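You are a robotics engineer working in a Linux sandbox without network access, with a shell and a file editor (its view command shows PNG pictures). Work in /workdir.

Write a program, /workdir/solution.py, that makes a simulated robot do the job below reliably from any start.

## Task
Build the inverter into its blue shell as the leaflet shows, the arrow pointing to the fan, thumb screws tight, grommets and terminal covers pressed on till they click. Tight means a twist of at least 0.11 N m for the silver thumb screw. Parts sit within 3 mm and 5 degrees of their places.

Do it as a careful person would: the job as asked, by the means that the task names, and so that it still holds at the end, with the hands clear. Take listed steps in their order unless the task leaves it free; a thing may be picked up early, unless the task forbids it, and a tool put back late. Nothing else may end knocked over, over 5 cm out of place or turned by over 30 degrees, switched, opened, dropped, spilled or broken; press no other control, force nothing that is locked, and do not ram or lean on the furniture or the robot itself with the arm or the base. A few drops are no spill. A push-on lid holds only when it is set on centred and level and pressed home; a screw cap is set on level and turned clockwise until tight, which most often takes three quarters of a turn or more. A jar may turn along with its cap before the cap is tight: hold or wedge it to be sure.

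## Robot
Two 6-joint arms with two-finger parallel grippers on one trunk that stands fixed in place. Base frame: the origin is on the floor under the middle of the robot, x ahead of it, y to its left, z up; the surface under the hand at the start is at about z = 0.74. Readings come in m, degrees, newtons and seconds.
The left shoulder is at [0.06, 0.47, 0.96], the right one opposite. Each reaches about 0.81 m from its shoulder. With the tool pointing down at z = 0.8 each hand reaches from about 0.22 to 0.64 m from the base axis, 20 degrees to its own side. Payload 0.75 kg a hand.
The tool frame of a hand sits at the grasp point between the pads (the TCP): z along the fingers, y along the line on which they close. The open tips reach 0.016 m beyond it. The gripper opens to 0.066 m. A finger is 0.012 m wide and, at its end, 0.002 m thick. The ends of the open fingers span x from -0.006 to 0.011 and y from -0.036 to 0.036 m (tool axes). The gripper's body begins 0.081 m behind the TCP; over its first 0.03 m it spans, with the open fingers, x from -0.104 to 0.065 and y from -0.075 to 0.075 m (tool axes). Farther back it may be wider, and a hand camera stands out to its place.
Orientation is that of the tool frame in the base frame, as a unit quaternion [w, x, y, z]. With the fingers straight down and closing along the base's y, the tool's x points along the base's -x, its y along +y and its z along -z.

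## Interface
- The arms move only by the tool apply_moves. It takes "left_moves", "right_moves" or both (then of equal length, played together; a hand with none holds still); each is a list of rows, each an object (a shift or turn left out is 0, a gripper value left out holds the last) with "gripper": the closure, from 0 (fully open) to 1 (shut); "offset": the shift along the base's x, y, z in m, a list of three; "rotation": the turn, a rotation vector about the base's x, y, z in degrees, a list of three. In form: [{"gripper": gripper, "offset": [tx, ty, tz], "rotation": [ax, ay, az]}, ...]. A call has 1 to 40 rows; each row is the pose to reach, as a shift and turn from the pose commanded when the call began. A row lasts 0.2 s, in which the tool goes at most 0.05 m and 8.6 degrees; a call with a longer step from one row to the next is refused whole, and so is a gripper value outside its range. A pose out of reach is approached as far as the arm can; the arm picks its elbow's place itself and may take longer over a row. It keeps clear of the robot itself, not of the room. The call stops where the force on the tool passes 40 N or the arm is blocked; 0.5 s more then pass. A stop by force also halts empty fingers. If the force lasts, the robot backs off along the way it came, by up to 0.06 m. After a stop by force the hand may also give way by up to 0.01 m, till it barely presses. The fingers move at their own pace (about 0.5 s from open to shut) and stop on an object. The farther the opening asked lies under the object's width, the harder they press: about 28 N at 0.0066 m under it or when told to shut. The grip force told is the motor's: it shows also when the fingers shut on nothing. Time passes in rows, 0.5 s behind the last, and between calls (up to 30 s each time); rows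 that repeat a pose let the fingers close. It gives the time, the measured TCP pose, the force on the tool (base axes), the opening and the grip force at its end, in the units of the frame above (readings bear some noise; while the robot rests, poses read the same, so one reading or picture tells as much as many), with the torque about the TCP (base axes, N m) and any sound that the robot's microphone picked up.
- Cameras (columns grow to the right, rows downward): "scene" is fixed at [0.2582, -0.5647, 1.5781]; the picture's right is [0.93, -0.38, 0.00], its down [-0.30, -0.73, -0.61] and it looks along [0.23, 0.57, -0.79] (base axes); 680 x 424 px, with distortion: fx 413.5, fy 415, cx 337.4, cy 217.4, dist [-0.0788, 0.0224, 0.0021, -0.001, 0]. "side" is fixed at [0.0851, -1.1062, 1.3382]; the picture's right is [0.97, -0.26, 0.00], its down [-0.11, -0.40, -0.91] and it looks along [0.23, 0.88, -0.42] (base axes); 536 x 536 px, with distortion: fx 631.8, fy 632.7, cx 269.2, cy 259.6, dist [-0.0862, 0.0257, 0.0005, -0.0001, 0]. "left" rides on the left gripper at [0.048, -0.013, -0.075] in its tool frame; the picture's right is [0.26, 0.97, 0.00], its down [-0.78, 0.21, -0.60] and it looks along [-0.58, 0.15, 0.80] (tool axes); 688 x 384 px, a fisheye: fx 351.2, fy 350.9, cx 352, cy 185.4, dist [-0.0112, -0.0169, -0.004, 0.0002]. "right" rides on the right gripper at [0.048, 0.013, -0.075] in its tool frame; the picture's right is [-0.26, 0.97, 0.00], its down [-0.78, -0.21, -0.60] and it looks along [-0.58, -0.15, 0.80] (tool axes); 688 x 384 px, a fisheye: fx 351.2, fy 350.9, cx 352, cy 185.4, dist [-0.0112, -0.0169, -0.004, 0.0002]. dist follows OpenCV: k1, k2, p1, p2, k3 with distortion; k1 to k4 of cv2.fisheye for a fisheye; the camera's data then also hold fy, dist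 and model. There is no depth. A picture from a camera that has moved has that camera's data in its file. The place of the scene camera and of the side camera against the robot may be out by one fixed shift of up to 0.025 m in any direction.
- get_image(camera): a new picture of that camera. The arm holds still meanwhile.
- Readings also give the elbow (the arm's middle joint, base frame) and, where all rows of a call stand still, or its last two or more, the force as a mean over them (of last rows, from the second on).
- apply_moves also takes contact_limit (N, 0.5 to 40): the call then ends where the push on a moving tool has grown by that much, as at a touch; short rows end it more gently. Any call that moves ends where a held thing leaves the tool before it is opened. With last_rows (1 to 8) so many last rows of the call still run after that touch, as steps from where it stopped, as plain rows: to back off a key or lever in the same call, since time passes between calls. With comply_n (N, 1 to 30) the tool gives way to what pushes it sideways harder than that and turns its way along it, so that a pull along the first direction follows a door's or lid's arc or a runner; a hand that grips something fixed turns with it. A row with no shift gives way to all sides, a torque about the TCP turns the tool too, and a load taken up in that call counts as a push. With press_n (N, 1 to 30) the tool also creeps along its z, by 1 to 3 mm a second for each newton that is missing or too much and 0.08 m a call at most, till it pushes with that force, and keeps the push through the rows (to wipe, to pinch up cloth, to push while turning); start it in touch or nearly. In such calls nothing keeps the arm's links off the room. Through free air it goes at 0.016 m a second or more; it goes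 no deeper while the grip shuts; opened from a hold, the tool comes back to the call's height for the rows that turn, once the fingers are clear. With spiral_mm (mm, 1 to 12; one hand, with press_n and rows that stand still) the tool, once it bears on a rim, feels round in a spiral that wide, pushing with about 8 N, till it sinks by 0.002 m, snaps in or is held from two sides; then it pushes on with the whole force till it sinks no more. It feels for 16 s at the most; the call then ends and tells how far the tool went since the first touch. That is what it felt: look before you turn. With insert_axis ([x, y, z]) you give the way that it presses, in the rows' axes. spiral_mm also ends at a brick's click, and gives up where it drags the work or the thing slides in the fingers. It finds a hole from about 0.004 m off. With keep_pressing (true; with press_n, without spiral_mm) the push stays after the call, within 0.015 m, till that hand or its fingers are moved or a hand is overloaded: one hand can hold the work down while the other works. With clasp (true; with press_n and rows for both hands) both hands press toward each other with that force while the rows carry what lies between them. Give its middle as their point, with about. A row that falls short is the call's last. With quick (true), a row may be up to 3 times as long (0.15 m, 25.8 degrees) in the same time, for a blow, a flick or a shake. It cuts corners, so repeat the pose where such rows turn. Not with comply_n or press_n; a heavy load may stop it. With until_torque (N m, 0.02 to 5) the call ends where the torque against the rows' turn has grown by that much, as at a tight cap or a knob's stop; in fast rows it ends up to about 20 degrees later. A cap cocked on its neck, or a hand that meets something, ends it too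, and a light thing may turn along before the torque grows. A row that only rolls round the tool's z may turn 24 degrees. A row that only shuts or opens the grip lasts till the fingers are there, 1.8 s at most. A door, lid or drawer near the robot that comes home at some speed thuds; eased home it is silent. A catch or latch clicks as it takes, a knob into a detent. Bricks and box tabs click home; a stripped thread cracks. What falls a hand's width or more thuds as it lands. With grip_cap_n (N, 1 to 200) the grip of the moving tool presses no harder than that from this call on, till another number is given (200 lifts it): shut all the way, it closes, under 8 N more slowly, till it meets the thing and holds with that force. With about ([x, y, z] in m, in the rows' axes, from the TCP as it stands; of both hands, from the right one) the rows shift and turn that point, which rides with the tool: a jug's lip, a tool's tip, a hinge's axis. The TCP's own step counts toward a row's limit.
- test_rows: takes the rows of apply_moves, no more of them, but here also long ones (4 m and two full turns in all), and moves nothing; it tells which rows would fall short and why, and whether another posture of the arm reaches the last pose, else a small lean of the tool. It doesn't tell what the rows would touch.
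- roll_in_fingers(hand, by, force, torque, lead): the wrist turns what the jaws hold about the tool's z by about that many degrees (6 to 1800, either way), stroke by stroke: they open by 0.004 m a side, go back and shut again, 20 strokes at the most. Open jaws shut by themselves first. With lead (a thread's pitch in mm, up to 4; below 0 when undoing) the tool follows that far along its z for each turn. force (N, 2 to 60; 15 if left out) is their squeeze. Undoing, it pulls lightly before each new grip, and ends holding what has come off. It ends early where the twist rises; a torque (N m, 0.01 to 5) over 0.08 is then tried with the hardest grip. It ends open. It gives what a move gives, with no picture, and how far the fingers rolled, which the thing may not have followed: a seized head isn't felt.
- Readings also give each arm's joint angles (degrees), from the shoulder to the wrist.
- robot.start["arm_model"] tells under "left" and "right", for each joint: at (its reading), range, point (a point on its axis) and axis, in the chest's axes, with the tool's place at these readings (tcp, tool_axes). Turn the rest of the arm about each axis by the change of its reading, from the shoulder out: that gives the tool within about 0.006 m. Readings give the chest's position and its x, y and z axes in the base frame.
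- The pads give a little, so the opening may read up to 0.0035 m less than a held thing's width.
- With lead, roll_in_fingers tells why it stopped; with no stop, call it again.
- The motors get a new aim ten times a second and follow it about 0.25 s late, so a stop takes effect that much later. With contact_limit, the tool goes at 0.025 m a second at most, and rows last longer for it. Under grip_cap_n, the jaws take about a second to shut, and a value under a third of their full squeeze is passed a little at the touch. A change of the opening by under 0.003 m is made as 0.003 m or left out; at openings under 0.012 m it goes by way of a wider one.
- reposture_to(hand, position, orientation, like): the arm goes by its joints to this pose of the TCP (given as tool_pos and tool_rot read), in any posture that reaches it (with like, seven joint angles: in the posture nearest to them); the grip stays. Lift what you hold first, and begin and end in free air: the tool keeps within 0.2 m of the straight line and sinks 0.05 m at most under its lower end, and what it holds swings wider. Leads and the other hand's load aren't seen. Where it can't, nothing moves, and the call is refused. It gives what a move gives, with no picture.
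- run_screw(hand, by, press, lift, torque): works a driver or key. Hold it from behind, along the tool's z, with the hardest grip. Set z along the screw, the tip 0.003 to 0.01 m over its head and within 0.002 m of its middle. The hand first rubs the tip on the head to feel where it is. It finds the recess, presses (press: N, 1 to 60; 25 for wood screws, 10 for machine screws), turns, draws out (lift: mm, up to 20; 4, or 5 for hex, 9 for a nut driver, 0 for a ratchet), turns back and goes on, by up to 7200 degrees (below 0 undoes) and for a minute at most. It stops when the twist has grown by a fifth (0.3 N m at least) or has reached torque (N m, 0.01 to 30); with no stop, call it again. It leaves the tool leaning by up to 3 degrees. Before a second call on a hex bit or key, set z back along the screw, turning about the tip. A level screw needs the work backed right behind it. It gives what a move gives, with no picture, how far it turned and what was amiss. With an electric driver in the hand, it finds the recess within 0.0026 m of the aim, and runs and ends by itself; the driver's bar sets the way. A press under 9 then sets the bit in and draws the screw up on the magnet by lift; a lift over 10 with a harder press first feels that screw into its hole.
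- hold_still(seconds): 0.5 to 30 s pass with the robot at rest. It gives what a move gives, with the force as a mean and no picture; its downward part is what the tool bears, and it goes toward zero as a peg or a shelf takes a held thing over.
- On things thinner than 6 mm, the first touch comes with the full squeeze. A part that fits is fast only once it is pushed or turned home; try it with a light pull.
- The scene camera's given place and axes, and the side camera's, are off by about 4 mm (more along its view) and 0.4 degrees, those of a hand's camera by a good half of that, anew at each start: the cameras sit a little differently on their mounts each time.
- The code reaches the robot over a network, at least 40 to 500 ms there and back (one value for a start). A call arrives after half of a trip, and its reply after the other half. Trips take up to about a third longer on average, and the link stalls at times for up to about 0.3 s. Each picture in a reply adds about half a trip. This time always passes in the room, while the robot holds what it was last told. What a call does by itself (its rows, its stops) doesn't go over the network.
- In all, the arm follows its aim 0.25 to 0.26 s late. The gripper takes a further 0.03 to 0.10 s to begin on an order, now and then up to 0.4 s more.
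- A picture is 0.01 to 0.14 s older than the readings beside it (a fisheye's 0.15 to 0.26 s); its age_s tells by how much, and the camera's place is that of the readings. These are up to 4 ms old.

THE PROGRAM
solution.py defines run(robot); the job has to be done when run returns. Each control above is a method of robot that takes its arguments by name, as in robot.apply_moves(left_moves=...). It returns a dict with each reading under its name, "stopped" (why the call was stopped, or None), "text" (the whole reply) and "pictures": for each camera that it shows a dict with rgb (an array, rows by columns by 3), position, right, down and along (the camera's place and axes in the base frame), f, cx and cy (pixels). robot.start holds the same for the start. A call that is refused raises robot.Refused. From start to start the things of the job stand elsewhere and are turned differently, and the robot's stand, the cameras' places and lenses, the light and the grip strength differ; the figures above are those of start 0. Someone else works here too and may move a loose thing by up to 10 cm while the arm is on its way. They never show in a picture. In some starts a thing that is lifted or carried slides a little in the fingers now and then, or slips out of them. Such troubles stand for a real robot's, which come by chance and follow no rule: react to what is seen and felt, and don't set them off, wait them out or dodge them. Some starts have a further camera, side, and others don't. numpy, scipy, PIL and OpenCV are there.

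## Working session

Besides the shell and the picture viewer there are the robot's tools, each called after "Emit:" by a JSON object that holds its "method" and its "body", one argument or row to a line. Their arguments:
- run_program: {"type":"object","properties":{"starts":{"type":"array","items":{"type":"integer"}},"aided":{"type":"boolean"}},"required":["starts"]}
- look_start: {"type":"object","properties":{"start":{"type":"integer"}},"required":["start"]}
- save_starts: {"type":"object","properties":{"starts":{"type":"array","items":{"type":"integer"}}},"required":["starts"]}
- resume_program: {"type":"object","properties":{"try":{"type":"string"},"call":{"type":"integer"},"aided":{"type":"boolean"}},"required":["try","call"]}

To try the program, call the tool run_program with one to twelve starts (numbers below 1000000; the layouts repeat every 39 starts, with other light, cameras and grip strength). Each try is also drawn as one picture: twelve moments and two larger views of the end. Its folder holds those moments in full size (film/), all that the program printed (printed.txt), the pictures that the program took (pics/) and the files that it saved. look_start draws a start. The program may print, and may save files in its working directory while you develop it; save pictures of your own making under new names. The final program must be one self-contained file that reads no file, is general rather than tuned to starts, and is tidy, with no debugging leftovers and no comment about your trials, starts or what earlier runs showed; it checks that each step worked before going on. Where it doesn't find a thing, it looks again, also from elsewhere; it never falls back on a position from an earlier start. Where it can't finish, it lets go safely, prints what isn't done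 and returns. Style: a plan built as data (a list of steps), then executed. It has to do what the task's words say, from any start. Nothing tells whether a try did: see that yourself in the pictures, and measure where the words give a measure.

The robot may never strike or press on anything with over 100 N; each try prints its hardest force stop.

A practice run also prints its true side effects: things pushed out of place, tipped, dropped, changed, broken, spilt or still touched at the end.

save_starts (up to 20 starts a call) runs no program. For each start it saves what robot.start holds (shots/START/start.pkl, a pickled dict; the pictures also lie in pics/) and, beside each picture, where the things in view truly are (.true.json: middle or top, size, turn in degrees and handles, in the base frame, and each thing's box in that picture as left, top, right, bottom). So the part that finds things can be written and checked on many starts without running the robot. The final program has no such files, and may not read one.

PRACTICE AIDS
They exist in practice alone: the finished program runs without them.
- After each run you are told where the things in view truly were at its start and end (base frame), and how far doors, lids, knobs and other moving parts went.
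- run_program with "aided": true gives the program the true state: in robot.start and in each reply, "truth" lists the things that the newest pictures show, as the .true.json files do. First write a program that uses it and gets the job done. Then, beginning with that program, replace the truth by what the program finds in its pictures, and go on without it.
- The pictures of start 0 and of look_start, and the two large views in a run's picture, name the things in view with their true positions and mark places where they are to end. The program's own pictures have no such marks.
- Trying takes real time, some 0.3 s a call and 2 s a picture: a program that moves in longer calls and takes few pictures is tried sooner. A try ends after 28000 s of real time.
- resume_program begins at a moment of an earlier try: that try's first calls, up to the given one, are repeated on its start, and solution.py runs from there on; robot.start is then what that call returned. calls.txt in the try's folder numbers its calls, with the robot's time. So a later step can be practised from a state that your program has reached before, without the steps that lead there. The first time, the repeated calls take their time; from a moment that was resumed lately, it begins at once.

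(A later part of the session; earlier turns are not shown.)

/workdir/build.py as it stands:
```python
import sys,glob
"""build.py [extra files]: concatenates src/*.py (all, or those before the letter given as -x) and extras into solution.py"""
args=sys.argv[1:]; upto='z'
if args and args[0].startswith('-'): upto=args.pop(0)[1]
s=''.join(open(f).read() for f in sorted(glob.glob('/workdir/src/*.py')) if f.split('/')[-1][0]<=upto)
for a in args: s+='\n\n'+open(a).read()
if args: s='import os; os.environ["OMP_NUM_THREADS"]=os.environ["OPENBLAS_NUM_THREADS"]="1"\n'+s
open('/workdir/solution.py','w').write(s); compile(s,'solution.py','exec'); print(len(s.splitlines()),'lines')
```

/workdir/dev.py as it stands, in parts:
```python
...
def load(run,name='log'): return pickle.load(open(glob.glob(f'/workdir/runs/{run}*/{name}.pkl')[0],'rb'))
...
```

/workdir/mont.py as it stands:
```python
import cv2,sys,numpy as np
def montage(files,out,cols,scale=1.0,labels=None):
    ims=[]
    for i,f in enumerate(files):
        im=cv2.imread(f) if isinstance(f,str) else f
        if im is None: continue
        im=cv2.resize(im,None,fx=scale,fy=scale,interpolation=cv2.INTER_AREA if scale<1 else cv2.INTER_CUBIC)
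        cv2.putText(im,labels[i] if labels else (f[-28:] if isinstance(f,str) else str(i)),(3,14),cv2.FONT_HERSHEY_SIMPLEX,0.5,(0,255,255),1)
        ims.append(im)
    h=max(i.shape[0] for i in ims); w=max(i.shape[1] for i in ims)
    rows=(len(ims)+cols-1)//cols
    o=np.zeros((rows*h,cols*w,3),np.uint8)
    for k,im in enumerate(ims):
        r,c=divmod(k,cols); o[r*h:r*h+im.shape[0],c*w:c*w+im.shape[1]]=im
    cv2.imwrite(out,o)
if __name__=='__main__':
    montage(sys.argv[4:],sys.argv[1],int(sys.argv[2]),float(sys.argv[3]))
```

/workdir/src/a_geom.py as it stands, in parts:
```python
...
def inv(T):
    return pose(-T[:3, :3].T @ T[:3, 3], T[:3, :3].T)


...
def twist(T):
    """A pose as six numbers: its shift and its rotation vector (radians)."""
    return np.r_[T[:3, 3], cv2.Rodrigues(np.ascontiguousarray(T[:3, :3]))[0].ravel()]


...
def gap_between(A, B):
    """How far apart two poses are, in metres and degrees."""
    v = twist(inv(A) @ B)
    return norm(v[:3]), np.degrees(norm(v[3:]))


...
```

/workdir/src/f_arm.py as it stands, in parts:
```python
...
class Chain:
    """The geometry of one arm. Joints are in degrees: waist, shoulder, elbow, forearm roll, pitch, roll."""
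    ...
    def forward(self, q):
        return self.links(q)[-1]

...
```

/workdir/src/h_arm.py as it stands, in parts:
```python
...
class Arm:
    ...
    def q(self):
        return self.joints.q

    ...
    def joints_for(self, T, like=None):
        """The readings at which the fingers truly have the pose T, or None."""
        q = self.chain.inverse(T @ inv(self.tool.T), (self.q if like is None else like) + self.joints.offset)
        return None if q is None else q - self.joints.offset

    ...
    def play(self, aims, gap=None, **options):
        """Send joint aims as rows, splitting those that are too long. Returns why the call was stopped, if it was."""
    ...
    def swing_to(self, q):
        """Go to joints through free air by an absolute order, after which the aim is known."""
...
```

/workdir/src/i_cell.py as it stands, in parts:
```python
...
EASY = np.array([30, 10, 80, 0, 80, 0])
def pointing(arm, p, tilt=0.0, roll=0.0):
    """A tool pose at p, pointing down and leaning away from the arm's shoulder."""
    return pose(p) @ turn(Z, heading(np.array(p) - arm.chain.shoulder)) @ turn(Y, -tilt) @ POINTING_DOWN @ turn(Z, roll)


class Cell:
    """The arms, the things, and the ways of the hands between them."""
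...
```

View /workdir/v/a.png

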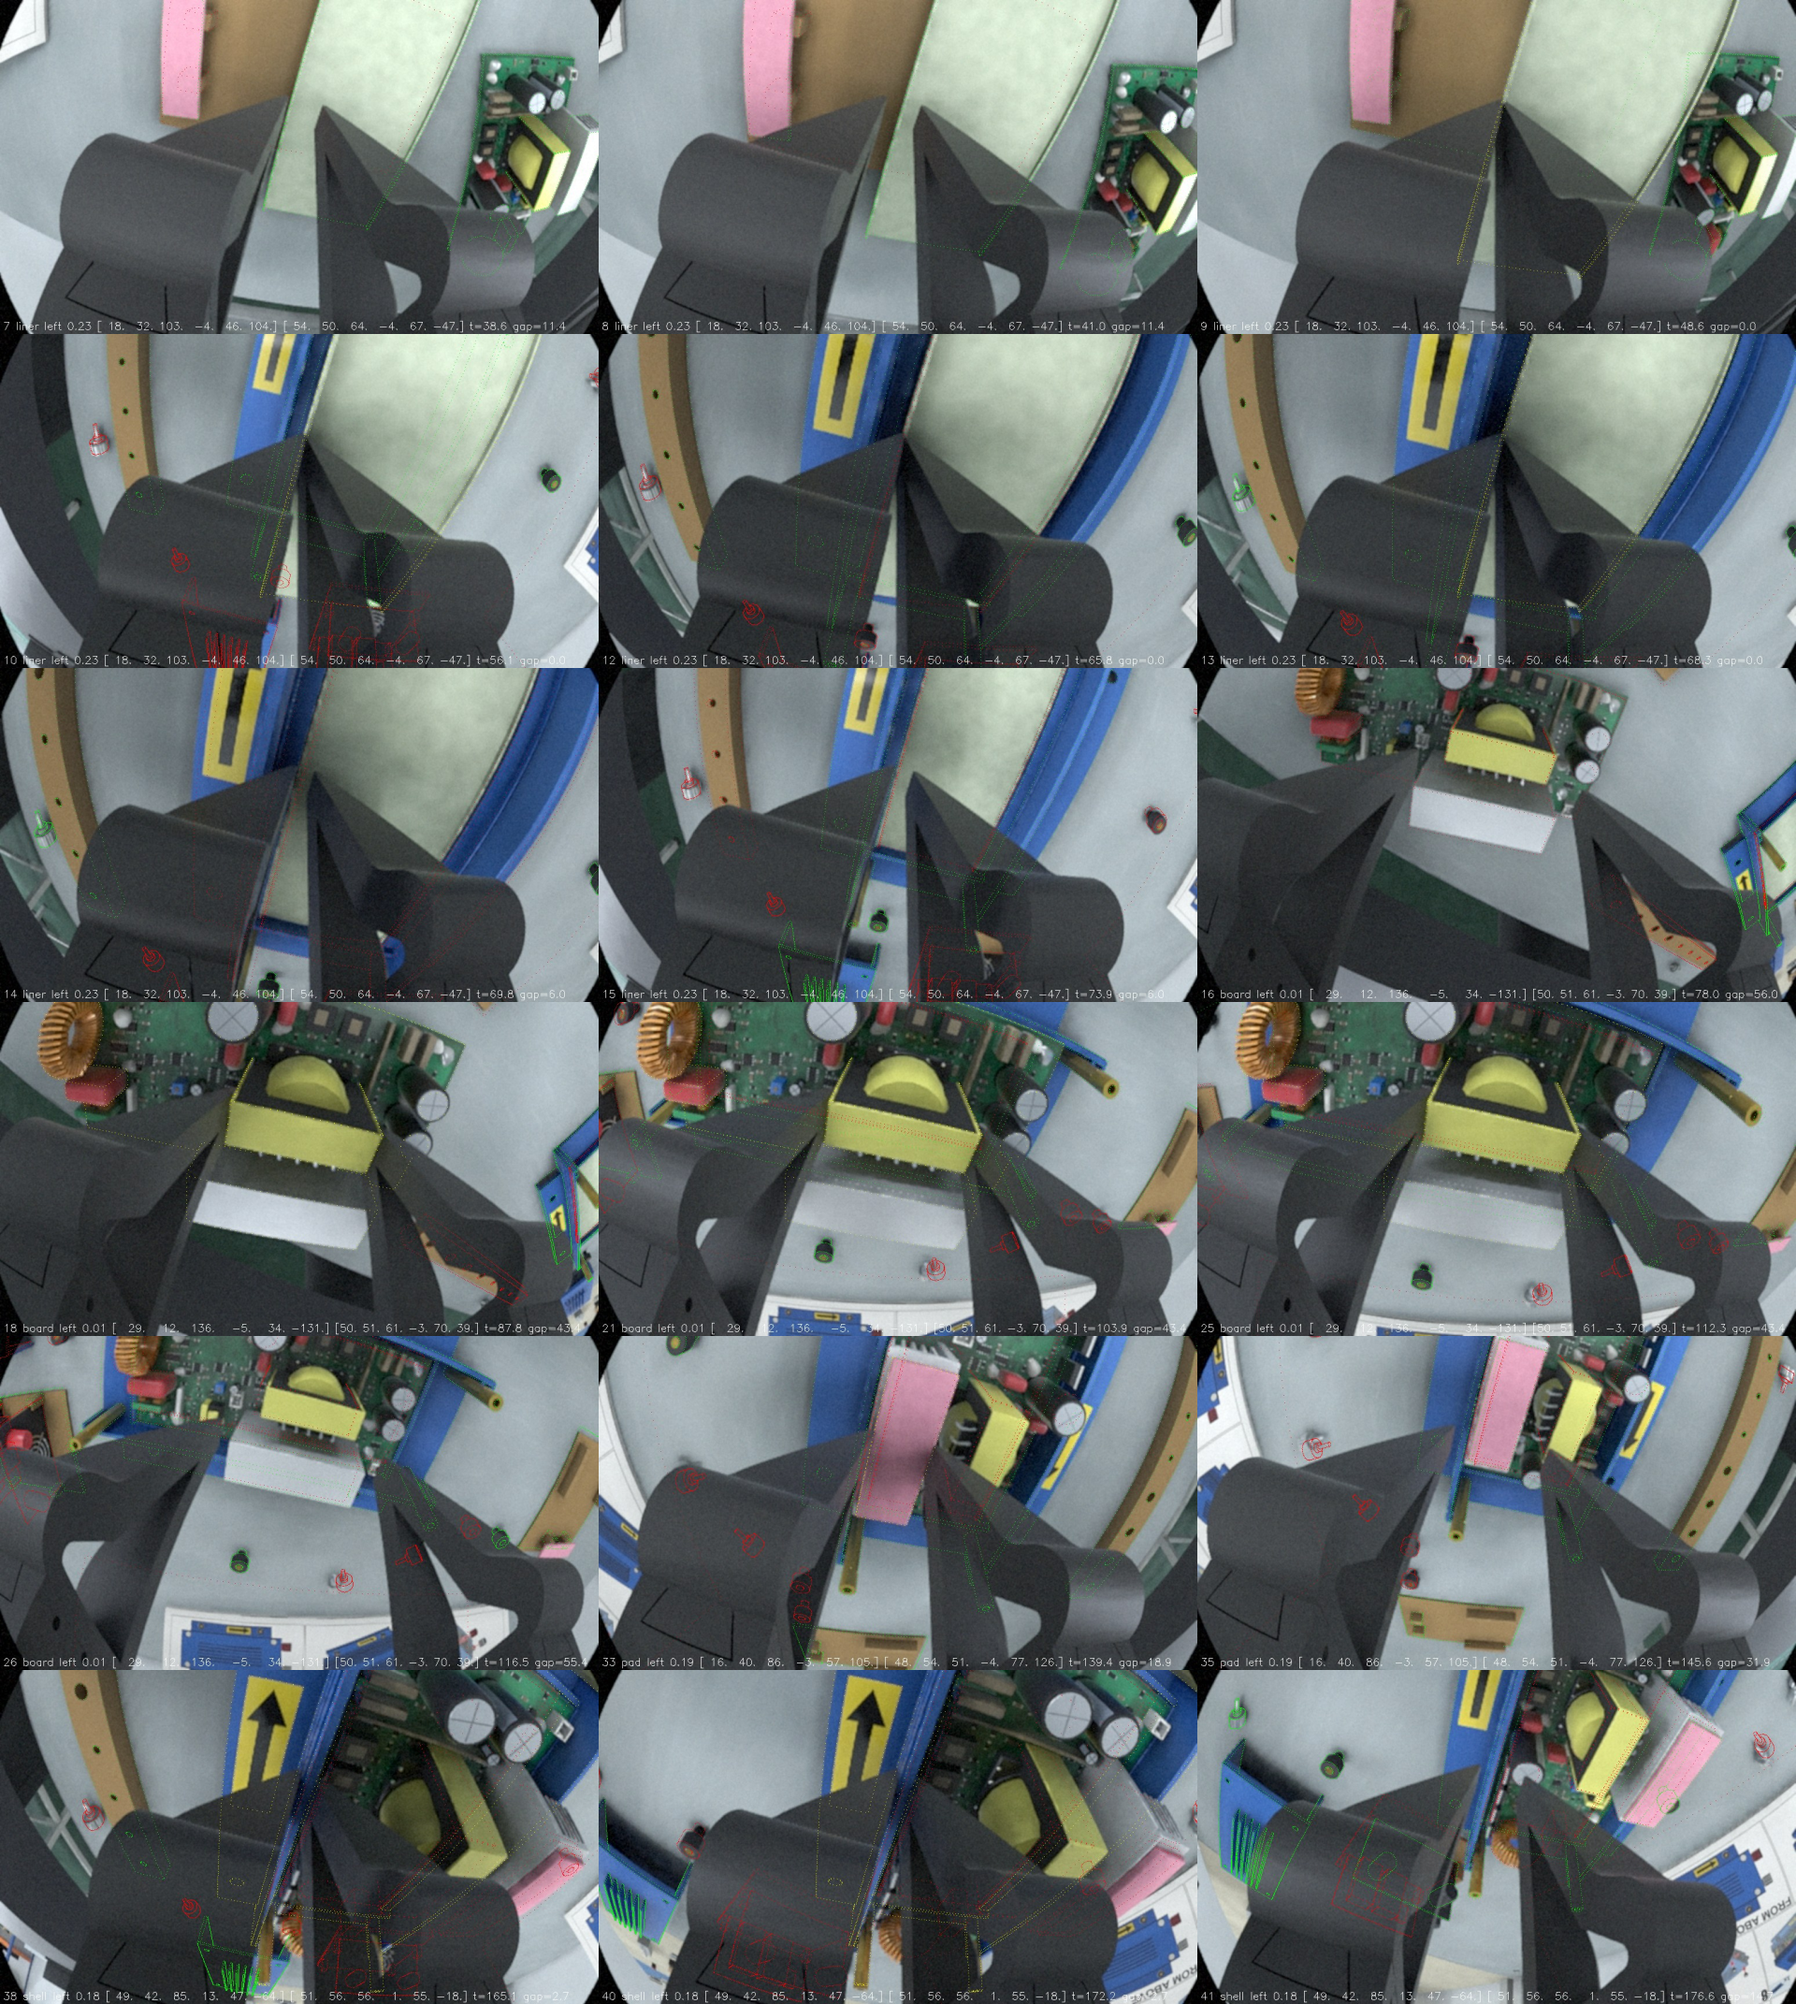

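```bash
cd /workdir; cat exp/fine.py exp/jit.py; ls runs; ls old; for r in runs/00[3-9]*; do echo $r; ls $r | tr '\n' ' '; echo; done
```

```text
import pickle
np.set_printoptions(linewidth=200,precision=2,suppress=True)
def orient(a,p,tilt,roll=0): return pose(p)@turn(Z,heading(np.array(p)-a.shoulder))@turn(Y,-tilt)@POINTING_DOWN@turn(Z,roll)
def run(robot):
    rng=np.random.default_rng(1); A={h:Arm(robot,h) for h in ('left','right')}; log=[]
    like=np.array([30,0,90,0,80,0.])
    for a in A.values(): a.swing_to(a.inverse(orient(a,[.3,-.45*a.sense,1.0],0),like))
    c0=np.array([t for t in robot.start['truth'] if 'lower' in t['name']][0]['centre']); c0[2]=.85
    def rec(a,tag,**k): log.append(dict(tag=tag,h=a.side,q=a.q.copy(),aim=a.aim.copy(),r={x:y for x,y in a.reply.items() if x not in('pictures','truth')},**k))
    for h,tilt,roll in (('left',15,0),('right',25,40)):
        a=A[h]; q0=a.inverse(orient(a,c0,tilt,roll),like); a.swing_to(q0); rec(a,'swing',goal=q0)
        for n in range(24):
            goal=a.inverse(shift(*rng.uniform(-.005,.005,3))@orient(a,c0,tilt,roll)@turn(Z,rng.uniform(-2,2)),q0)
            for it in range(3):
                d=goal-a.q; aim=np.where(np.abs(d)>.15,goal-a.lag(goal,np.sign(d)),a.aim)
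                k=(1,2,5)[n%3]; take=np.where(np.abs(d)>.15,a.q-a.lag(a.q,np.sign(d)),a.aim)
                a.play([aim] if k==1 else [take+(aim-take)*i/(k-1) for i in range(k)]); rec(a,'fine',goal=goal,it=it,k=k)
            rec(a,'pic',pic=robot.get_image(camera=h)['pictures'][h])
            if n%4==0:
                a.read(robot.hold_still(seconds=1.0)); rec(a,'still'); a.play([a.aim]); rec(a,'still2')
        a.swing_to(a.inverse(orient(a,[.3,-.45*a.sense,1.0],0),like))
    # pressing on the table
    a=A['right']; spot=np.array([.42,-.45,.8])
    others=np.array([t['centre'] for t in robot.start['truth']]); big=np.array([max(t['size']) for t in robot.start['truth']])
    cands=[np.array([x,y,.8]) for x in np.arange(.4,.6,.02) for y in np.arange(-.3,.0,.02) if .42<np.hypot(x-.06,y+.47)<.56]
    spot=max(cands,key=lambda p:(np.linalg.norm(others[:,:2]-p[:2],axis=1)-big/2).min()); print('spot',spot)
    def Q(z): return a.inverse(orient(a,[*spot[:2],z],0),like)
    a.swing_to(Q(.9)); a.play([a.aim]*3,1.0)
    def down(z,way=None,**k):
        g=Q(z); w=np.sign(Q(z-.01)-g)*(way or 1); aim=g-a.lag(g,w); n=max(2,int(np.ceil(norm(a.forward(aim)[:3,3]-a.forward(a.aim)[:3,3])/.02)))
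        r=a.play([a.aim+(aim-a.aim)*(i+1)/n for i in range(n)],**k); rec(a,'press',z=z); print(z,np.round((a.forward(a.q)[:3,3]-[*spot[:2],0])*1000,1),a.force,a.q-a.aim,r['stopped'])
        return r
    for z in (.8,.78,.77,.765,.76,.755,.75,.745,.74,.735,.73,.72,.71,.70): down(z)
    for z in (.72,.74,.76,.8): down(z,-1)
    down(.775); r=down(.735,contact_limit=4); print(r['text'])
    a.read(robot.apply_moves(right_moves=[{}]*2)); print(a.reply['right_tool_pos'],a.force)
    a.read(robot.apply_moves(right_moves=[{}]*5,press_n=15)); print(a.reply['text'])
    a.read(robot.apply_moves(right_moves=[{}]*2)); print(a.reply['right_tool_pos'],a.force)
    a.read(robot.apply_moves(right_moves=[{'offset':[0,0,.02]},{'offset':[0,0,.04]}])); print(a.reply['right_tool_pos'],a.force)
    pickle.dump(log,open('log.pkl','wb'))
import pickle
np.set_printoptions(linewidth=200,precision=2,suppress=True)
def orient(a,p,tilt,roll=0): return pose(p)@turn(Z,heading(np.array(p)-a.shoulder))@turn(Y,-tilt)@POINTING_DOWN@turn(Z,roll)
def run(robot):
    rng=np.random.default_rng(1); A={h:Arm(robot,h) for h in ('left','right')}; log=[]
    like=np.array([30,0,90,0,80,0.])
    for a in A.values(): a.swing_to(a.inverse(orient(a,[.3,-.45*a.sense,1.0],0),like))
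    def rec(a,tag,**k): log.append(dict(tag=tag,h=a.side,q=a.q.copy(),aim=a.aim.copy(),t=a.reply['time'],f=a.force,**k))
    a=A['left']; q0=a.inverse(orient(a,[.42,.08,.88],10,0),like); a.swing_to(q0); rec(a,'start')
    def line(d,n,tail=0,**k): a.play([a.aim+d*(i+1)/n for i in range(n)]+[a.aim+d]*tail,**k)
    e=np.eye(6)
    for i in range(10): line(0*e[0],2); rec(a,'zero')
    for i in range(10): line(.01*e[5],2); rec(a,'tiny')
    for i in range(10): line(1.5*e[5],1); rec(a,'roll1.5')
    for i in range(10): line(-.3*e[5],1); rec(a,'roll.3')
    for i in range(10): line(.1*e[0],1); rec(a,'waist.1')
    for i in range(10): line(-.5*e[0],1); rec(a,'waist.5')
    d=np.array([1,1,-1,1,-1,1.])
    for name,amp,n,tail,k in (('fast',1.5,1,0,{}),('fast+tail',1.5,1,5,{}),('slow',1.5,10,0,{}),('small',.3,1,0,{}),('smallslow',.3,4,0,{}),('cl',1.5,1,0,dict(contact_limit=35))):
        a.swing_to(q0-d*14); line(d*4,2); rec(a,'start')
        for i in range(12): line(d*amp,n,tail,**k); rec(a,name)
        for i in range(4): a.read(robot.hold_still(seconds=.5)); rec(a,'rest '+name)
    pickle.dump(log,open('log.pkl','wb'))
003_start0
004_start0
005_start0
006_start0
006_start1
006_start2
007_start15
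007_start22
007_start8
008_start15
008_start8
009_start16
009_start8
010_start0
010_start15
010_start8
011_start27
011_start9
012_start19
012_start21
012_start28
Pboard.pkl
Pcover.pkl
Pfan.pkl
Pgrommet.pkl
Pliner.pkl
Poutlet.pkl
Ppad.pkl
Pshell.pkl
Pupper.pkl
c0.pkl
dev2.py
err.pkl
kin0.py
mk.py
t1.py
t10.py
t11.py
t2.py
t3.py
t4.py
t5.py
t6.py
t7.py
t8.py
t9.py
runs/003_start0
calls.txt film film.png log.pkl pics printed.txt solution.py 
runs/004_start0
calls.txt film film.png log.pkl pics printed.txt solution.py 
runs/005_start0
calls.txt film film.png log.pkl mv.pkl pics printed.txt solution.py 
runs/006_start0
calls.txt film film.png hy.pkl pics printed.txt solution.py 
runs/006_start1
calls.txt film film.png hy.pkl pics printed.txt solution.py 
runs/006_start2
calls.txt film film.png hy.pkl pics printed.txt solution.py 
runs/007_start15
calls.txt film film.png log.pkl mv.pkl pics printed.txt solution.py 
runs/007_start22
calls.txt film film.png log.pkl mv.pkl pics printed.txt solution.py 
runs/007_start8
calls.txt film film.png log.pkl mv.pkl pics printed.txt solution.py 
runs/008_start15
calls.txt film film.png log.pkl pics printed.txt solution.py 
runs/008_start8
calls.txt film film.png log.pkl pics printed.txt solution.py 
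runs/009_start16
calls.txt film film.png log.pkl pics printed.txt solution.py 
runs/009_start8
calls.txt film film.png log.pkl pics printed.txt solution.py 
```

```bash
cd /workdir; python - <<'E'
from dev import *
L=load('009_start16'); 
import itertools as it
prev=None
for tag,g in it.groupby(L,key=lambda l:l['tag']):
    g=list(g)
    if tag.startswith(('rest','start','zero','tiny')): 
        print(tag, (g[-1]['q']-g[-1]['aim']).round(2)); continue
    print(tag)
    A=np.array([l['q']-l['aim'] for l in g])
    for j in range(6):
        if np.ptp(A[:,j])>0.0 and (not tag.startswith(('roll','waist')) or j==(5 if tag[0]=='r' else 0)): print('   ',j,A[:,j].round(2))
E
```

```text
start [-0.16  0.36  0.8   0.2   0.41 -0.12]
zero [-0.12  0.62  0.33  0.16  0.28 -0.07]
tiny [-0.08  0.68  0.28  0.14  0.25 -0.26]
roll1.5
    5 [-0.16  0.02  0.01 -0.14 -0.28 -0.57  0.09 -0.33 -0.29 -0.29]
roll.3
    5 [-0.   -0.01  0.23  0.17  0.28  0.53  0.73  0.31  0.62  0.5 ]
waist.1
    0 [-0.08 -0.09 -0.17 -0.26 -0.26 -0.29 -0.28 -0.29 -0.24 -0.15]
waist.5
    0 [ 0.09  0.19  0.07  0.1   0.07  0.07  0.03  0.04 -0.05  0.03]
start [-0.22  0.21  0.88 -0.15  0.49 -0.49]
fast
    0 [-0.17 -0.19 -0.14 -0.06 -0.09 -0.1  -0.07 -0.   -0.04 -0.02 -0.05 -0.11]
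    1 [0.23 0.09 0.21 0.14 0.31 0.53 0.32 0.14 0.33 0.36 0.24 0.31]
    2 [0.84 1.03 0.8  1.06 0.81 0.33 0.84 1.14 0.7  0.79 1.1  0.89]
    3 [-0.1   0.03 -0.2  -0.26 -0.32 -0.27 -0.32 -0.49 -0.36 -0.39 -0.37 -0.23]
    4 [0.36 0.14 0.44 0.02 0.52 0.91 0.36 0.11 0.55 0.54 0.1  0.61]
    5 [-0.16 -0.48 -0.15  0.12  0.07  0.04  0.09  0.26  0.19  0.05 -0.12 -0.26]
rest fast [-0.09  0.47  0.53 -0.2   0.63 -0.24]
start [-0.24  0.11  1.03 -0.25  0.11 -0.17]
fast+tail
    0 [-0.12 -0.2  -0.24 -0.13 -0.18 -0.08 -0.13 -0.05 -0.12 -0.09 -0.03 -0.17]
    1 [0.38 0.42 0.36 0.24 0.24 0.47 0.21 0.38 0.54 0.3  0.44 0.32]
    2 [0.6  0.55 0.56 0.96 0.89 0.61 0.98 0.92 0.63 0.93 0.66 0.94]
    3 [-0.09  0.1  -0.18 -0.39 -0.15 -0.02 -0.08 -0.26  0.02 -0.13 -0.43  0.13]
    4 [ 0.42  0.48  0.48 -0.06  0.19  0.38  0.2   0.02  0.24  0.13  0.54  0.16]
    5 [-0.23 -0.24 -0.62 -0.17 -0.13  0.08  0.03  0.22 -0.11 -0.2  -0.05 -0.42]
rest fast+tail [-0.15  0.49  0.61  0.12  0.27 -0.51]
start [-0.18  0.1   0.98 -0.08  0.31 -0.3 ]
slow
    0 [-0.15 -0.17  0.04 -0.11 -0.1  -0.2  -0.21 -0.01 -0.23 -0.14 -0.14 -0.19]
    1 [0.17 0.2  0.44 0.36 0.36 0.26 0.37 0.43 0.39 0.37 0.27 0.42]
    2 [0.91 0.85 0.52 0.63 0.68 0.95 0.71 0.6  0.78 0.64 0.82 0.58]
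    3 [-0.11  0.03 -0.33 -0.26 -0.16 -0.16 -0.22 -0.52  0.05 -0.21 -0.13 -0.02]
    4 [ 0.26  0.3   0.16  0.48  0.57  0.18 -0.08  0.5   0.26  0.4  -0.02  0.4 ]
    5 [-0.14 -0.06  0.09 -0.22 -0.41 -0.23 -0.37  0.11 -0.23 -0.21 -0.24 -0.09]
rest slow [-0.15  0.47  0.59  0.11  0.17 -0.25]
start [-0.11  0.08  1.08 -0.28  0.   -0.19]
small
    0 [-0.16 -0.04 -0.12 -0.1  -0.18  0.02 -0.1  -0.16 -0.17 -0.07 -0.15  0.01]
    1 [0.36 0.48 0.57 0.37 0.15 0.51 0.27 0.29 0.39 0.2  0.37 0.34]
    2 [0.56 0.38 0.38 0.56 0.85 0.52 0.81 0.82 0.55 0.74 0.76 0.74]
    3 [-0.03 -0.23 -0.15 -0.28  0.04 -0.31 -0.12 -0.11  0.02 -0.22 -0.08 -0.22]
    4 [0.22 0.51 0.45 0.17 0.02 0.25 0.17 0.28 0.54 0.37 0.39 0.24]
    5 [-0.39 -0.3  -0.21 -0.05 -0.3  -0.08 -0.33 -0.08 -0.15 -0.13 -0.34 -0.07]
rest small [ 0.01  0.4   0.48 -0.    0.24 -0.05]
start [-0.2   0.31  0.88 -0.07  0.24 -0.46]
smallslow
    0 [-0.17 -0.04 -0.03 -0.08  0.   -0.02 -0.11 -0.07 -0.08  0.02 -0.07 -0.09]
    1 [0.43 0.28 0.45 0.44 0.38 0.42 0.49 0.38 0.27 0.39 0.43 0.45]
    2 [0.46 0.65 0.43 0.54 0.63 0.7  0.41 0.56 0.61 0.75 0.57 0.61]
    3 [ 0.17 -0.12 -0.19 -0.32 -0.4  -0.25 -0.04 -0.39 -0.2  -0.46 -0.27 -0.06]
    4 [ 0.09  0.08  0.39  0.    0.27  0.4   0.56 -0.05 -0.05  0.27  0.35  0.33]
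    5 [-0.2   0.06 -0.11 -0.15 -0.24  0.22  0.   -0.04 -0.19  0.3   0.05 -0.12]
rest smallslow [-0.05  0.55  0.34 -0.09  0.39 -0.09]
start [-0.13  0.37  0.59 -0.01  0.27 -0.17]
cl
    0 [-0.09 -0.19 -0.18 -0.05 -0.17 -0.15 -0.08 -0.22 -0.07 -0.17 -0.13 -0.15]
    1 [0.17 0.38 0.41 0.32 0.32 0.37 0.59 0.27 0.47 0.34 0.35 0.49]
    2 [0.95 0.71 0.57 0.75 0.93 0.76 0.27 0.94 0.43 0.75 0.7  0.62]
    3 [-0.28  0.04 -0.05 -0.32 -0.34 -0.29 -0.49  0.01 -0.34 -0.2  -0.35 -0.37]
    4 [0.14 0.28 0.52 0.26 0.01 0.33 0.56 0.23 0.39 0.3  0.69 0.63]
    5 [-0.21 -0.23 -0.25 -0.22 -0.03 -0.23  0.14 -0.05  0.   -0.35 -0.18  0.14]
rest cl [-0.09  0.6   0.4  -0.36  0.29  0.04]
```

```bash
cd /workdir; python - <<'E'
from dev import *
L=load('009_start16'); ch=Chain('left')
import itertools as it
for tag,g in it.groupby(L,key=lambda l:l['tag']):
    g=list(g)
    if tag.startswith(('start',)): continue
    E=np.array([np.r_[(ch.forward(l['q'])-ch.forward(l['aim']))[:3,3]*1e3,np.degrees(twist(ch.forward(l['q'])@inv(ch.forward(l['aim'])))[3:])] for l in g])
    print(tag,'sd',E.std(0), 'dt',np.diff([l['t'] for l in g]).mean().round(2))
    if tag in('zero','tiny','roll.3','smallslow','rest small'):
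        for j in range(6): print('   ',E[:,j].round(2))
E
cat runs/009_start16/calls.txt | head -20
```

```text
zero sd [0.46 0.48 0.12 0.08 0.07 0.  ] dt 1.0
    [-3.2  -3.09 -3.   -2.59 -2.49 -2.39 -2.29 -1.98 -1.89 -1.89]
    [4.48 4.18 3.98 3.96 3.77 3.57 3.47 3.16 3.07 2.97]
    [-8.01 -7.8  -7.81 -7.7  -7.6  -7.6  -7.6  -7.8  -7.8  -7.8 ]
    [1.03 0.99 0.98 0.87 0.87 0.85 0.85 0.82 0.81 0.81]
    [1.17 1.09 1.09 1.04 1.03 1.02 1.02 0.94 0.93 0.93]
    [0.11 0.1  0.1  0.11 0.11 0.11 0.11 0.11 0.11 0.11]
tiny sd [0.11 0.09 0.1  0.01 0.01 0.08] dt 0.99
    [-1.8  -1.8  -1.8  -1.7  -1.99 -1.99 -1.99 -1.99 -1.99 -1.99]
    [2.88 2.78 2.68 2.67 2.77 2.76 2.67 2.67 2.57 2.57]
    [-7.8  -7.9  -7.91 -8.   -7.8  -7.9  -7.9  -8.   -8.1  -8.1 ]
    [0.8  0.8  0.81 0.83 0.83 0.84 0.83 0.84 0.84 0.84]
    [0.91 0.91 0.88 0.89 0.9  0.9  0.89 0.89 0.89 0.89]
    [ 0.1   0.09 -0.06 -0.07 -0.08 -0.09 -0.1  -0.11 -0.12 -0.13]
roll1.5 sd [0.57 0.39 0.55 0.11 0.15 0.17] dt 0.82
roll.3 sd [0.55 0.6  0.14 0.22 0.18 0.22] dt 0.8
    [-1.09 -1.2  -1.2  -1.59 -2.79 -2.39 -2.3  -2.1  -2.1  -2.09]
    [2.07 1.89 1.88 1.67 2.88 3.08 2.98 3.28 3.18 3.08]
    [ -9.6   -9.61  -9.6   -9.7   -9.8   -9.8   -9.7  -10.01  -9.91  -9.9 ]
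    [0.74 0.72 0.6  0.59 1.01 1.05 1.02 1.15 1.11 1.18]
    [0.56 0.67 0.74 0.78 1.14 1.04 1.06 1.   1.05 0.92]
    [0.   0.04 0.33 0.26 0.34 0.53 0.73 0.32 0.61 0.41]
waist.1 sd [0.49 0.38 0.2  0.14 0.04 0.1 ] dt 0.79
waist.5 sd [0.35 0.37 0.2  0.16 0.1  0.07] dt 0.79
fast sd [0.34 0.47 1.13 0.23 0.16 0.14] dt 0.79
rest fast sd [0.2  0.34 0.23 0.03 0.01 0.04] dt 1.1
fast+tail sd [0.35 0.52 1.11 0.15 0.17 0.17] dt 1.79
rest fast+tail sd [0.1  0.27 0.08 0.   0.03 0.06] dt 1.07
slow sd [0.88 0.67 0.8  0.17 0.19 0.13] dt 2.61
rest slow sd [0.04 0.16 0.11 0.03 0.03 0.04] dt 1.07
small sd [0.46 0.51 0.51 0.13 0.12 0.11] dt 0.8
rest small sd [0.19 0.12 0.27 0.01 0.01 0.  ] dt 1.07
    [-3.21 -3.01 -2.82 -2.73]
    [2.57 2.37 2.27 2.28]
    [-6.68 -6.59 -6.49 -5.99]
    [0.77 0.76 0.76 0.75]
    [0.87 0.87 0.86 0.84]
    [-0.04 -0.04 -0.04 -0.04]
smallslow sd [0.66 0.53 0.57 0.2  0.19 0.16] dt 1.39
    [-1.92 -2.52 -2.4  -1.32 -2.52 -3.38 -2.72 -1.09 -1.55 -2.88 -2.37 -2.82]
    [2.49 2.85 3.11 3.16 3.72 4.09 3.66 3.21 2.98 4.25 4.01 3.77]
    [-5.92 -5.54 -5.77 -6.2  -6.13 -6.97 -6.22 -5.86 -5.31 -7.07 -6.53 -7.09]
    [0.5  0.7  0.95 0.87 1.13 1.13 0.97 0.85 0.7  1.21 1.07 0.97]
    [0.9  0.72 0.88 0.6  0.77 1.   1.09 0.45 0.52 0.77 0.84 1.01]
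    [ 0.05  0.08 -0.07 -0.17 -0.32  0.21  0.17 -0.1  -0.18  0.17  0.08 -0.01]
rest smallslow sd [0.19 0.22 0.15 0.02 0.04 0.  ] dt 1.07
cl sd [0.66 0.71 0.9  0.21 0.16 0.14] dt 1.49
rest cl sd [0.04 0.15 0.08 0.01 0.   0.  ] dt 1.07
1 2.1 s reposture_to
2 3.7 s reposture_to
3 5.6 s reposture_to
4 6.5 s apply_moves
5 7.5 s apply_moves
6 8.5 s apply_moves
7 9.5 s apply_moves
8 10.5 s apply_moves
9 11.5 s apply_moves
10 12.5 s apply_moves
11 13.5 s apply_moves
12 14.5 s apply_moves
13 15.5 s apply_moves
14 16.5 s apply_moves
15 17.5 s apply_moves
16 18.5 s apply_moves
17 19.4 s apply_moves
18 20.4 s apply_moves
19 21.4 s apply_moves
20 22.4 s apply_moves
```

```bash
cd /workdir; cat > exp/e3.py <<'E'
import pickle
def run(robot):
    cell=Cell(robot); log=[]
    for a in cell.arms: a.swing_to(a.joints_for(pointing(a,(0.33,-0.43*a.chain.sense,0.98)),EASY))
    a=cell.arms[0]; q0=a.joints_for(pointing(a,[.42,.08,.90],10,0),EASY)
    def rec(tag): log.append(dict(tag=tag,q=a.q.copy(),aim=a.aim.copy(),t=a.reply['time'],f=a.force))
    def line(d,n,tail=0,**k): a.play([a.aim+d*(i+1)/n for i in range(n)]+[a.aim+d]*tail,**k)
    d=np.array([1,1,-1,1,-1,1.])
    for step,n in ((.001,4),(.003,4),(.006,4),(.012,4),(.025,4),(.05,4),(.003,24),(.006,24),(.012,24)):
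        a.swing_to(q0-d*6); line(d*4,4); rec('start')
        for i in range(10): line(d*step*n,n); rec(f'{step}x{n}')
    pickle.dump(log,open('log.pkl','wb'))
E
python build.py exp/e3.py
```

```text
1194 lines
```

Emit:
{"method": "run_program", "body": {
  "starts": [19]
}}

```text
start 19: the program ran to its end; ended at 294 s after 110 calls; force stops 0; side effects: none; picture: runs/013_start19/film.png
truly, at the start (base frame, m): blue lower shell middle [0.4, 0.122, 0.769], turned 87.0 degrees; pale green insulating liner middle [0.425, 0.395, 0.758], turned -90.0 degrees; tested circuit board middle [0.26, 0.408, 0.764], turned 3.0 degrees; pink thermal pad middle [0.495, 0.398, 0.751], turned -86.0 degrees; blue finned upper shell middle [0.24, -0.248, 0.761], turned 88.0 degrees; black fan end middle [0.47, -0.099, 0.771], turned 180.0 degrees; black outlet end middle [0.47, -0.17, 0.77], turned 0.0 degrees; black rubber grommet middle [0.215, -0.082, 0.749], turned -18.0 degrees; silver thumb screw middle [0.594, 0.294, 0.747], turned 104.0 degrees; black rubber grommet middle [0.55, 0.188, 0.749], turned -64.0 degrees; silver thumb screw middle [0.255, -0.098, 0.747], turned -140.0 degrees; black rubber grommet middle [0.538, 0.098, 0.749], turned 66.0 degrees; silver thumb screw middle [0.331, -0.061, 0.747], turned 9.0 degrees; black rubber grommet middle [0.359, 0.29, 0.749], turned -107.0 degrees; silver thumb screw middle [0.291, 0.025, 0.747], turned -123.0 degrees; black terminal cover middle [0.417, -0.284, 0.749], turned -12.0 degrees
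truly, at the end (base frame, m): blue lower shell middle [0.4, 0.122, 0.769], turned 87.0 degrees; pale green insulating liner middle [0.425, 0.395, 0.758], turned -90.0 degrees; tested circuit board middle [0.26, 0.408, 0.764], turned 3.0 degrees; pink thermal pad middle [0.495, 0.398, 0.751], turned -86.0 degrees; blue finned upper shell middle [0.24, -0.248, 0.761], turned 88.0 degrees; black fan end middle [0.47, -0.099, 0.771], turned 180.0 degrees; black outlet end middle [0.47, -0.17, 0.77], turned 0.0 degrees; black rubber grommet middle [0.215, -0.082, 0.749], turned -18.0 degrees; silver thumb screw middle [0.594, 0.294, 0.747], turned 104.0 degrees; black rubber grommet middle [0.55, 0.188, 0.749], turned -64.0 degrees; silver thumb screw middle [0.255, -0.098, 0.747], turned -140.0 degrees; black rubber grommet middle [0.538, 0.098, 0.749], turned 66.0 degrees; silver thumb screw middle [0.331, -0.061, 0.747], turned 9.0 degrees; black rubber grommet middle [0.359, 0.29, 0.749], turned -107.0 degrees; silver thumb screw middle [0.291, 0.025, 0.747], turned -123.0 degrees; black terminal cover middle [0.417, -0.284, 0.749], turned -12.0 degrees
```

```bash
cd /workdir; python - <<'E'
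from dev import *
L=load('013'); ch=Chain('left')
import itertools as it
for tag,g in it.groupby(L,key=lambda l:l['tag']):
    g=list(g)
    if tag.startswith(('start',)): continue
    E=np.array([np.r_[(ch.forward(l['q'])-ch.forward(l['aim']))[:3,3]*1e3,np.degrees(twist(ch.forward(l['q'])@inv(ch.forward(l['aim'])))[3:])] for l in g])
    st=gap_between(ch.forward(g[0]['aim']),ch.forward(g[1]['aim']))
    print(tag,'call step mm,deg',round(st[0]*1e3,3),round(st[1],3),'sd diff',np.diff(E,axis=0).std(0)/1.41, 'dt',np.diff([l['t'] for l in g]).mean().round(2),'mean q-aim',np.mean([l['q']-l['aim'] for l in g[4:]],0))
    if tag in ('0.012x4','0.025x4','0.006x24'):
        for j in range(6): print('   ',E[:,j].round(2))
E
```

```text
0.001x4 call step mm,deg 0.059 0.006 sd diff [0.06 0.07 0.08 0.03 0.02 0.02] dt 1.6 mean q-aim [-0.    0.94 -0.26  0.01  0.5  -0.06]
0.003x4 call step mm,deg 0.177 0.019 sd diff [0.08 0.22 0.37 0.04 0.05 0.  ] dt 1.62 mean q-aim [ 0.03  0.73  0.13 -0.13  0.41  0.09]
0.006x4 call step mm,deg 0.354 0.038 sd diff [0.08 0.4  0.14 0.04 0.03 0.02] dt 1.6 mean q-aim [-0.04  0.5   0.37 -0.1   0.29 -0.03]
0.012x4 call step mm,deg 0.708 0.075 sd diff [0.17 0.6  0.17 0.13 0.06 0.03] dt 1.6 mean q-aim [-0.04  0.6   0.23 -0.06  0.15 -0.08]
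    [-1.51 -1.45 -1.38 -1.53 -1.28 -1.33 -0.68 -0.71 -0.84 -0.99]
    [1.74 2.42 3.09 3.26 2.74 2.53 0.5  1.18 1.85 2.23]
    [-7.34 -7.5  -7.57 -7.43 -7.   -6.87 -6.44 -6.7  -6.86 -6.93]
    [0.88 0.95 1.03 1.01 0.98 1.03 0.5  0.58 0.66 0.76]
    [0.73 0.74 0.75 0.78 0.79 0.77 0.53 0.54 0.55 0.63]
    [-0.06 -0.07 -0.08  0.01  0.   -0.01 -0.05 -0.06 -0.08 -0.09]
0.025x4 call step mm,deg 1.474 0.156 sd diff [0.56 0.53 0.14 0.15 0.08 0.13] dt 1.6 mean q-aim [-0.08  0.4   0.51 -0.2   0.13 -0.15]
    [-1.14 -1.9  -0.49 -0.36 -1.01 -0.96 -1.8  -1.37 -0.42 -1.35]
    [3.77 2.37 1.49 2.71 2.61 3.41 3.41 3.42 3.13 3.32]
    [-6.69 -6.81 -6.63 -6.66 -6.28 -6.49 -6.61 -6.84 -6.66 -6.68]
    [0.87 1.   0.56 0.76 0.88 0.81 0.98 1.06 0.76 0.93]
    [0.76 0.66 0.5  0.56 0.47 0.6  0.6  0.69 0.5  0.51]
    [-0.07 -0.24 -0.19 -0.31 -0.33  0.13 -0.05 -0.07 -0.11 -0.24]
0.05x4 call step mm,deg 2.948 0.313 sd diff [0.25 0.69 0.5  0.18 0.06 0.12] dt 1.61 mean q-aim [-0.15  0.34  0.58 -0.17  0.21 -0.19]
0.003x24 call step mm,deg 1.061 0.113 sd diff [0.29 0.52 0.29 0.16 0.03 0.06] dt 5.62 mean q-aim [-0.07  0.74 -0.   -0.05  0.43 -0.27]
0.006x24 call step mm,deg 2.123 0.225 sd diff [0.29 0.5  0.76 0.12 0.04 0.09] dt 5.61 mean q-aim [-0.1   0.55  0.31 -0.18  0.29  0.01]
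    [-1.6  -1.52 -1.44 -0.76 -1.05 -1.54 -1.02 -0.4  -0.57 -0.84]
    [2.89 2.92 1.84 3.08 3.2  3.32 2.53 2.76 3.58 2.89]
    [-6.57 -6.26 -7.96 -7.16 -6.16 -7.16 -6.45 -8.06 -7.46 -6.36]
    [0.83 0.91 0.63 0.83 0.78 1.03 0.96 0.82 1.03 1.06]
    [0.81 0.75 0.68 0.65 0.66 0.76 0.64 0.64 0.62 0.68]
    [-0.09 -0.13 -0.23 -0.26  0.09  0.16  0.11  0.05  0.01 -0.03]
0.012x24 call step mm,deg 4.246 0.45 sd diff [0.47 0.49 0.63 0.2  0.12 0.11] dt 5.62 mean q-aim [-0.05  0.42  0.52 -0.22  0.09 -0.13]
```

```bash
cd /workdir; python - <<'E'
from dev import *
L=load('013'); ch=Chain('left')
import itertools as it
for tag,g in it.groupby(L,key=lambda l:l['tag']):
    g=list(g)
    if tag in ('0.003x4','0.006x4','0.012x4','0.025x4','0.003x24','0.006x24'):
        print(tag); Q=np.array([l['q'] for l in g]); d=np.array([1,1,-1,1,-1,1.])
        for j in range(6): print('   ',j,(np.diff(Q[:,j])*d[j]).round(2),'   lag',((np.array([l['aim'] for l in g])-Q)[:,j]*d[j]).round(2))
E
```

```text
0.003x4
    0 [0.12 0.04 0.01 0.07 0.02 0.02 0.01 0.01 0.03]    lag [ 0.17  0.06  0.03  0.03 -0.02 -0.03 -0.03 -0.03 -0.02 -0.04]
    1 [ 0.09  0.26  0.07 -0.02  0.01  0.01  0.02  0.01 -0.03]    lag [-0.39 -0.46 -0.72 -0.77 -0.74 -0.73 -0.74 -0.74 -0.74 -0.7 ]
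    2 [ 0.2   0.16  0.05 -0.06 -0.01  0.04  0.01  0.02  0.02]    lag [0.45 0.26 0.11 0.07 0.14 0.15 0.12 0.12 0.12 0.11]
    3 [-0.01 -0.03 -0.01 -0.15 -0.    0.   -0.   -0.   -0.05]    lag [-0.16 -0.14 -0.09 -0.07  0.09  0.1   0.11  0.12  0.14  0.2 ]
    4 [-0.11 -0.1   0.    0.07  0.01 -0.06  0.01 -0.    0.03]    lag [0.17 0.3  0.41 0.42 0.36 0.36 0.43 0.43 0.45 0.43]
    5 [0.11 0.06 0.02 0.1  0.01 0.01 0.01 0.01 0.04]    lag [ 0.16  0.06  0.02  0.01 -0.08 -0.08 -0.09 -0.08 -0.08 -0.11]
0.006x4
    0 [-0.01  0.01  0.03  0.01  0.02  0.12  0.04 -0.01 -0.  ]    lag [ 0.03  0.07  0.08  0.08  0.09  0.1   0.   -0.01  0.02  0.05]
    1 [-0.03  0.05  0.04  0.06  0.06  0.19  0.02  0.06  0.02]    lag [-0.32 -0.27 -0.29 -0.31 -0.34 -0.38 -0.55 -0.55 -0.59 -0.58]
    2 [-0.06  0.12  0.06  0.04  0.04  0.34  0.02  0.06  0.06]    lag [0.67 0.75 0.66 0.63 0.61 0.59 0.27 0.28 0.25 0.21]
    3 [ 0.06  0.   -0.01 -0.   -0.01  0.06 -0.    0.04  0.  ]    lag [ 0.03 -0.01  0.02  0.05  0.08  0.11  0.08  0.1   0.09  0.11]
    4 [ 0.14 -0.05 -0.02  0.01  0.04  0.01 -0.   -0.07 -0.03]    lag [0.22 0.1  0.18 0.22 0.23 0.22 0.24 0.26 0.36 0.41]
    5 [-0.03  0.    0.04  0.01  0.13  0.1   0.04 -0.02 -0.  ]    lag [ 0.08  0.13  0.15  0.14  0.15  0.05 -0.03 -0.04  0.01  0.04]
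0.012x4
    0 [0.   0.01 0.04 0.06 0.09 0.08 0.01 0.02 0.03]    lag [-0.02  0.03  0.07  0.08  0.07  0.03 -0.    0.03  0.06  0.07]
    1 [ 0.01  0.    0.    0.12  0.08  0.04  0.   -0.01  0.06]    lag [-0.67 -0.63 -0.59 -0.54 -0.62 -0.65 -0.64 -0.6  -0.54 -0.55]
    2 [-0.04 -0.03  0.    0.26  0.13  0.07 -0.08 -0.07  0.06]    lag [0.21 0.3  0.38 0.42 0.22 0.13 0.11 0.24 0.36 0.34]
    3 [ 0.01 -0.    0.08  0.09 -0.01  0.26  0.01 -0.    0.04]    lag [ 0.09  0.13  0.18  0.15  0.11  0.17 -0.03  0.01  0.05  0.06]
    4 [ 0.04  0.03  0.04 -0.07 -0.03  0.57  0.07  0.04 -0.08]    lag [ 0.26  0.27  0.29  0.3   0.42  0.5  -0.03 -0.05 -0.04  0.09]
    5 [-0.    0.01  0.12  0.03  0.09  0.    0.01  0.02  0.02]    lag [0.03 0.08 0.12 0.04 0.06 0.01 0.06 0.1  0.12 0.15]
0.025x4
    0 [ 0.34 -0.02  0.02  0.22  0.    0.21  0.06  0.01  0.2 ]    lag [ 0.19 -0.04  0.08  0.16  0.04  0.14  0.03  0.07  0.16  0.06]
    1 [0.21 0.13 0.07 0.02 0.04 0.06 0.25 0.04 0.03]    lag [-0.41 -0.52 -0.55 -0.52 -0.43 -0.37 -0.34 -0.49 -0.42 -0.35]
    2 [ 0.26  0.15  0.06  0.04 -0.03  0.03  0.32 -0.01 -0.01]    lag [0.51 0.35 0.3  0.35 0.41 0.54 0.61 0.39 0.5  0.61]
    3 [-0.08  0.31  0.03 -0.07  0.19 -0.02  0.13  0.2  -0.02]    lag [ 0.03  0.21 -0.    0.06  0.23  0.14  0.26  0.23  0.12  0.24]
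    4 [ 0.02  0.52 -0.07  0.05  0.12  0.02 -0.09  0.49  0.  ]    lag [ 0.22  0.3  -0.11  0.06  0.11  0.09  0.17  0.36 -0.03  0.06]
    5 [ 0.21 -0.01 -0.09  0.24  0.45  0.06  0.02 -0.05  0.1 ]    lag [ 0.27  0.16  0.27  0.46  0.32 -0.03  0.01  0.1   0.25  0.24]
0.003x24
    0 [ 0.04  0.03  0.09  0.15 -0.    0.08  0.05  0.04  0.01]    lag [ 0.    0.04  0.08  0.06 -0.01  0.06  0.05  0.07  0.1   0.17]
    1 [0.14 0.11 0.08 0.11 0.27 0.06 0.1  0.07 0.06]    lag [-0.43 -0.5  -0.54 -0.54 -0.57 -0.78 -0.76 -0.79 -0.79 -0.78]
    2 [ 0.06  0.14  0.09  0.14  0.53 -0.04 -0.07  0.1  -0.06]    lag [ 0.36  0.37  0.3   0.29  0.22 -0.24 -0.12  0.02 -0.02  0.12]
    3 [ 0.47 -0.06 -0.02 -0.02  0.22 -0.    0.17 -0.    0.21]    lag [ 0.26 -0.14 -0.01  0.08  0.17  0.02  0.1  -0.    0.07 -0.07]
    4 [ 0.49 -0.16 -0.01 -0.05 -0.15  0.07  0.35 -0.03  0.49]    lag [ 0.4  -0.01  0.22  0.3   0.42  0.64  0.65  0.37  0.47  0.05]
    5 [ 0.04  0.04  0.1   0.15 -0.08  0.07 -0.04  0.03  0.21]    lag [0.14 0.17 0.2  0.18 0.1  0.25 0.25 0.36 0.4  0.26]
0.006x24
    0 [0.17 0.16 0.05 0.17 0.22 0.18 0.03 0.15 0.21]    lag [0.11 0.08 0.07 0.16 0.14 0.06 0.03 0.14 0.13 0.07]
    1 [0.14 0.23 0.1  0.02 0.27 0.21 0.21 0.06 0.18]    lag [-0.47 -0.46 -0.55 -0.51 -0.39 -0.51 -0.58 -0.64 -0.56 -0.6 ]
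    2 [ 0.2  -0.07  0.24  0.14  0.19  0.38 -0.07  0.15  0.44]    lag [0.39 0.33 0.54 0.45 0.44 0.4  0.17 0.38 0.38 0.08]
    3 [ 0.04  0.32 -0.    0.12  0.01  0.11  0.29 -0.02  0.18]    lag [-0.03  0.07 -0.1   0.04  0.07  0.2   0.24  0.1   0.26  0.23]
    4 [ 0.07  0.7  -0.11  0.03 -0.02  0.1   0.53 -0.08 -0.17]    lag [ 0.3   0.37 -0.18  0.08  0.19  0.35  0.4   0.    0.23  0.55]
    5 [ 0.16  0.03  0.04  0.53  0.32  0.14 -0.06  0.16  0.15]    lag [ 0.22  0.21  0.32  0.42  0.03 -0.14 -0.13  0.07  0.06  0.05]
```

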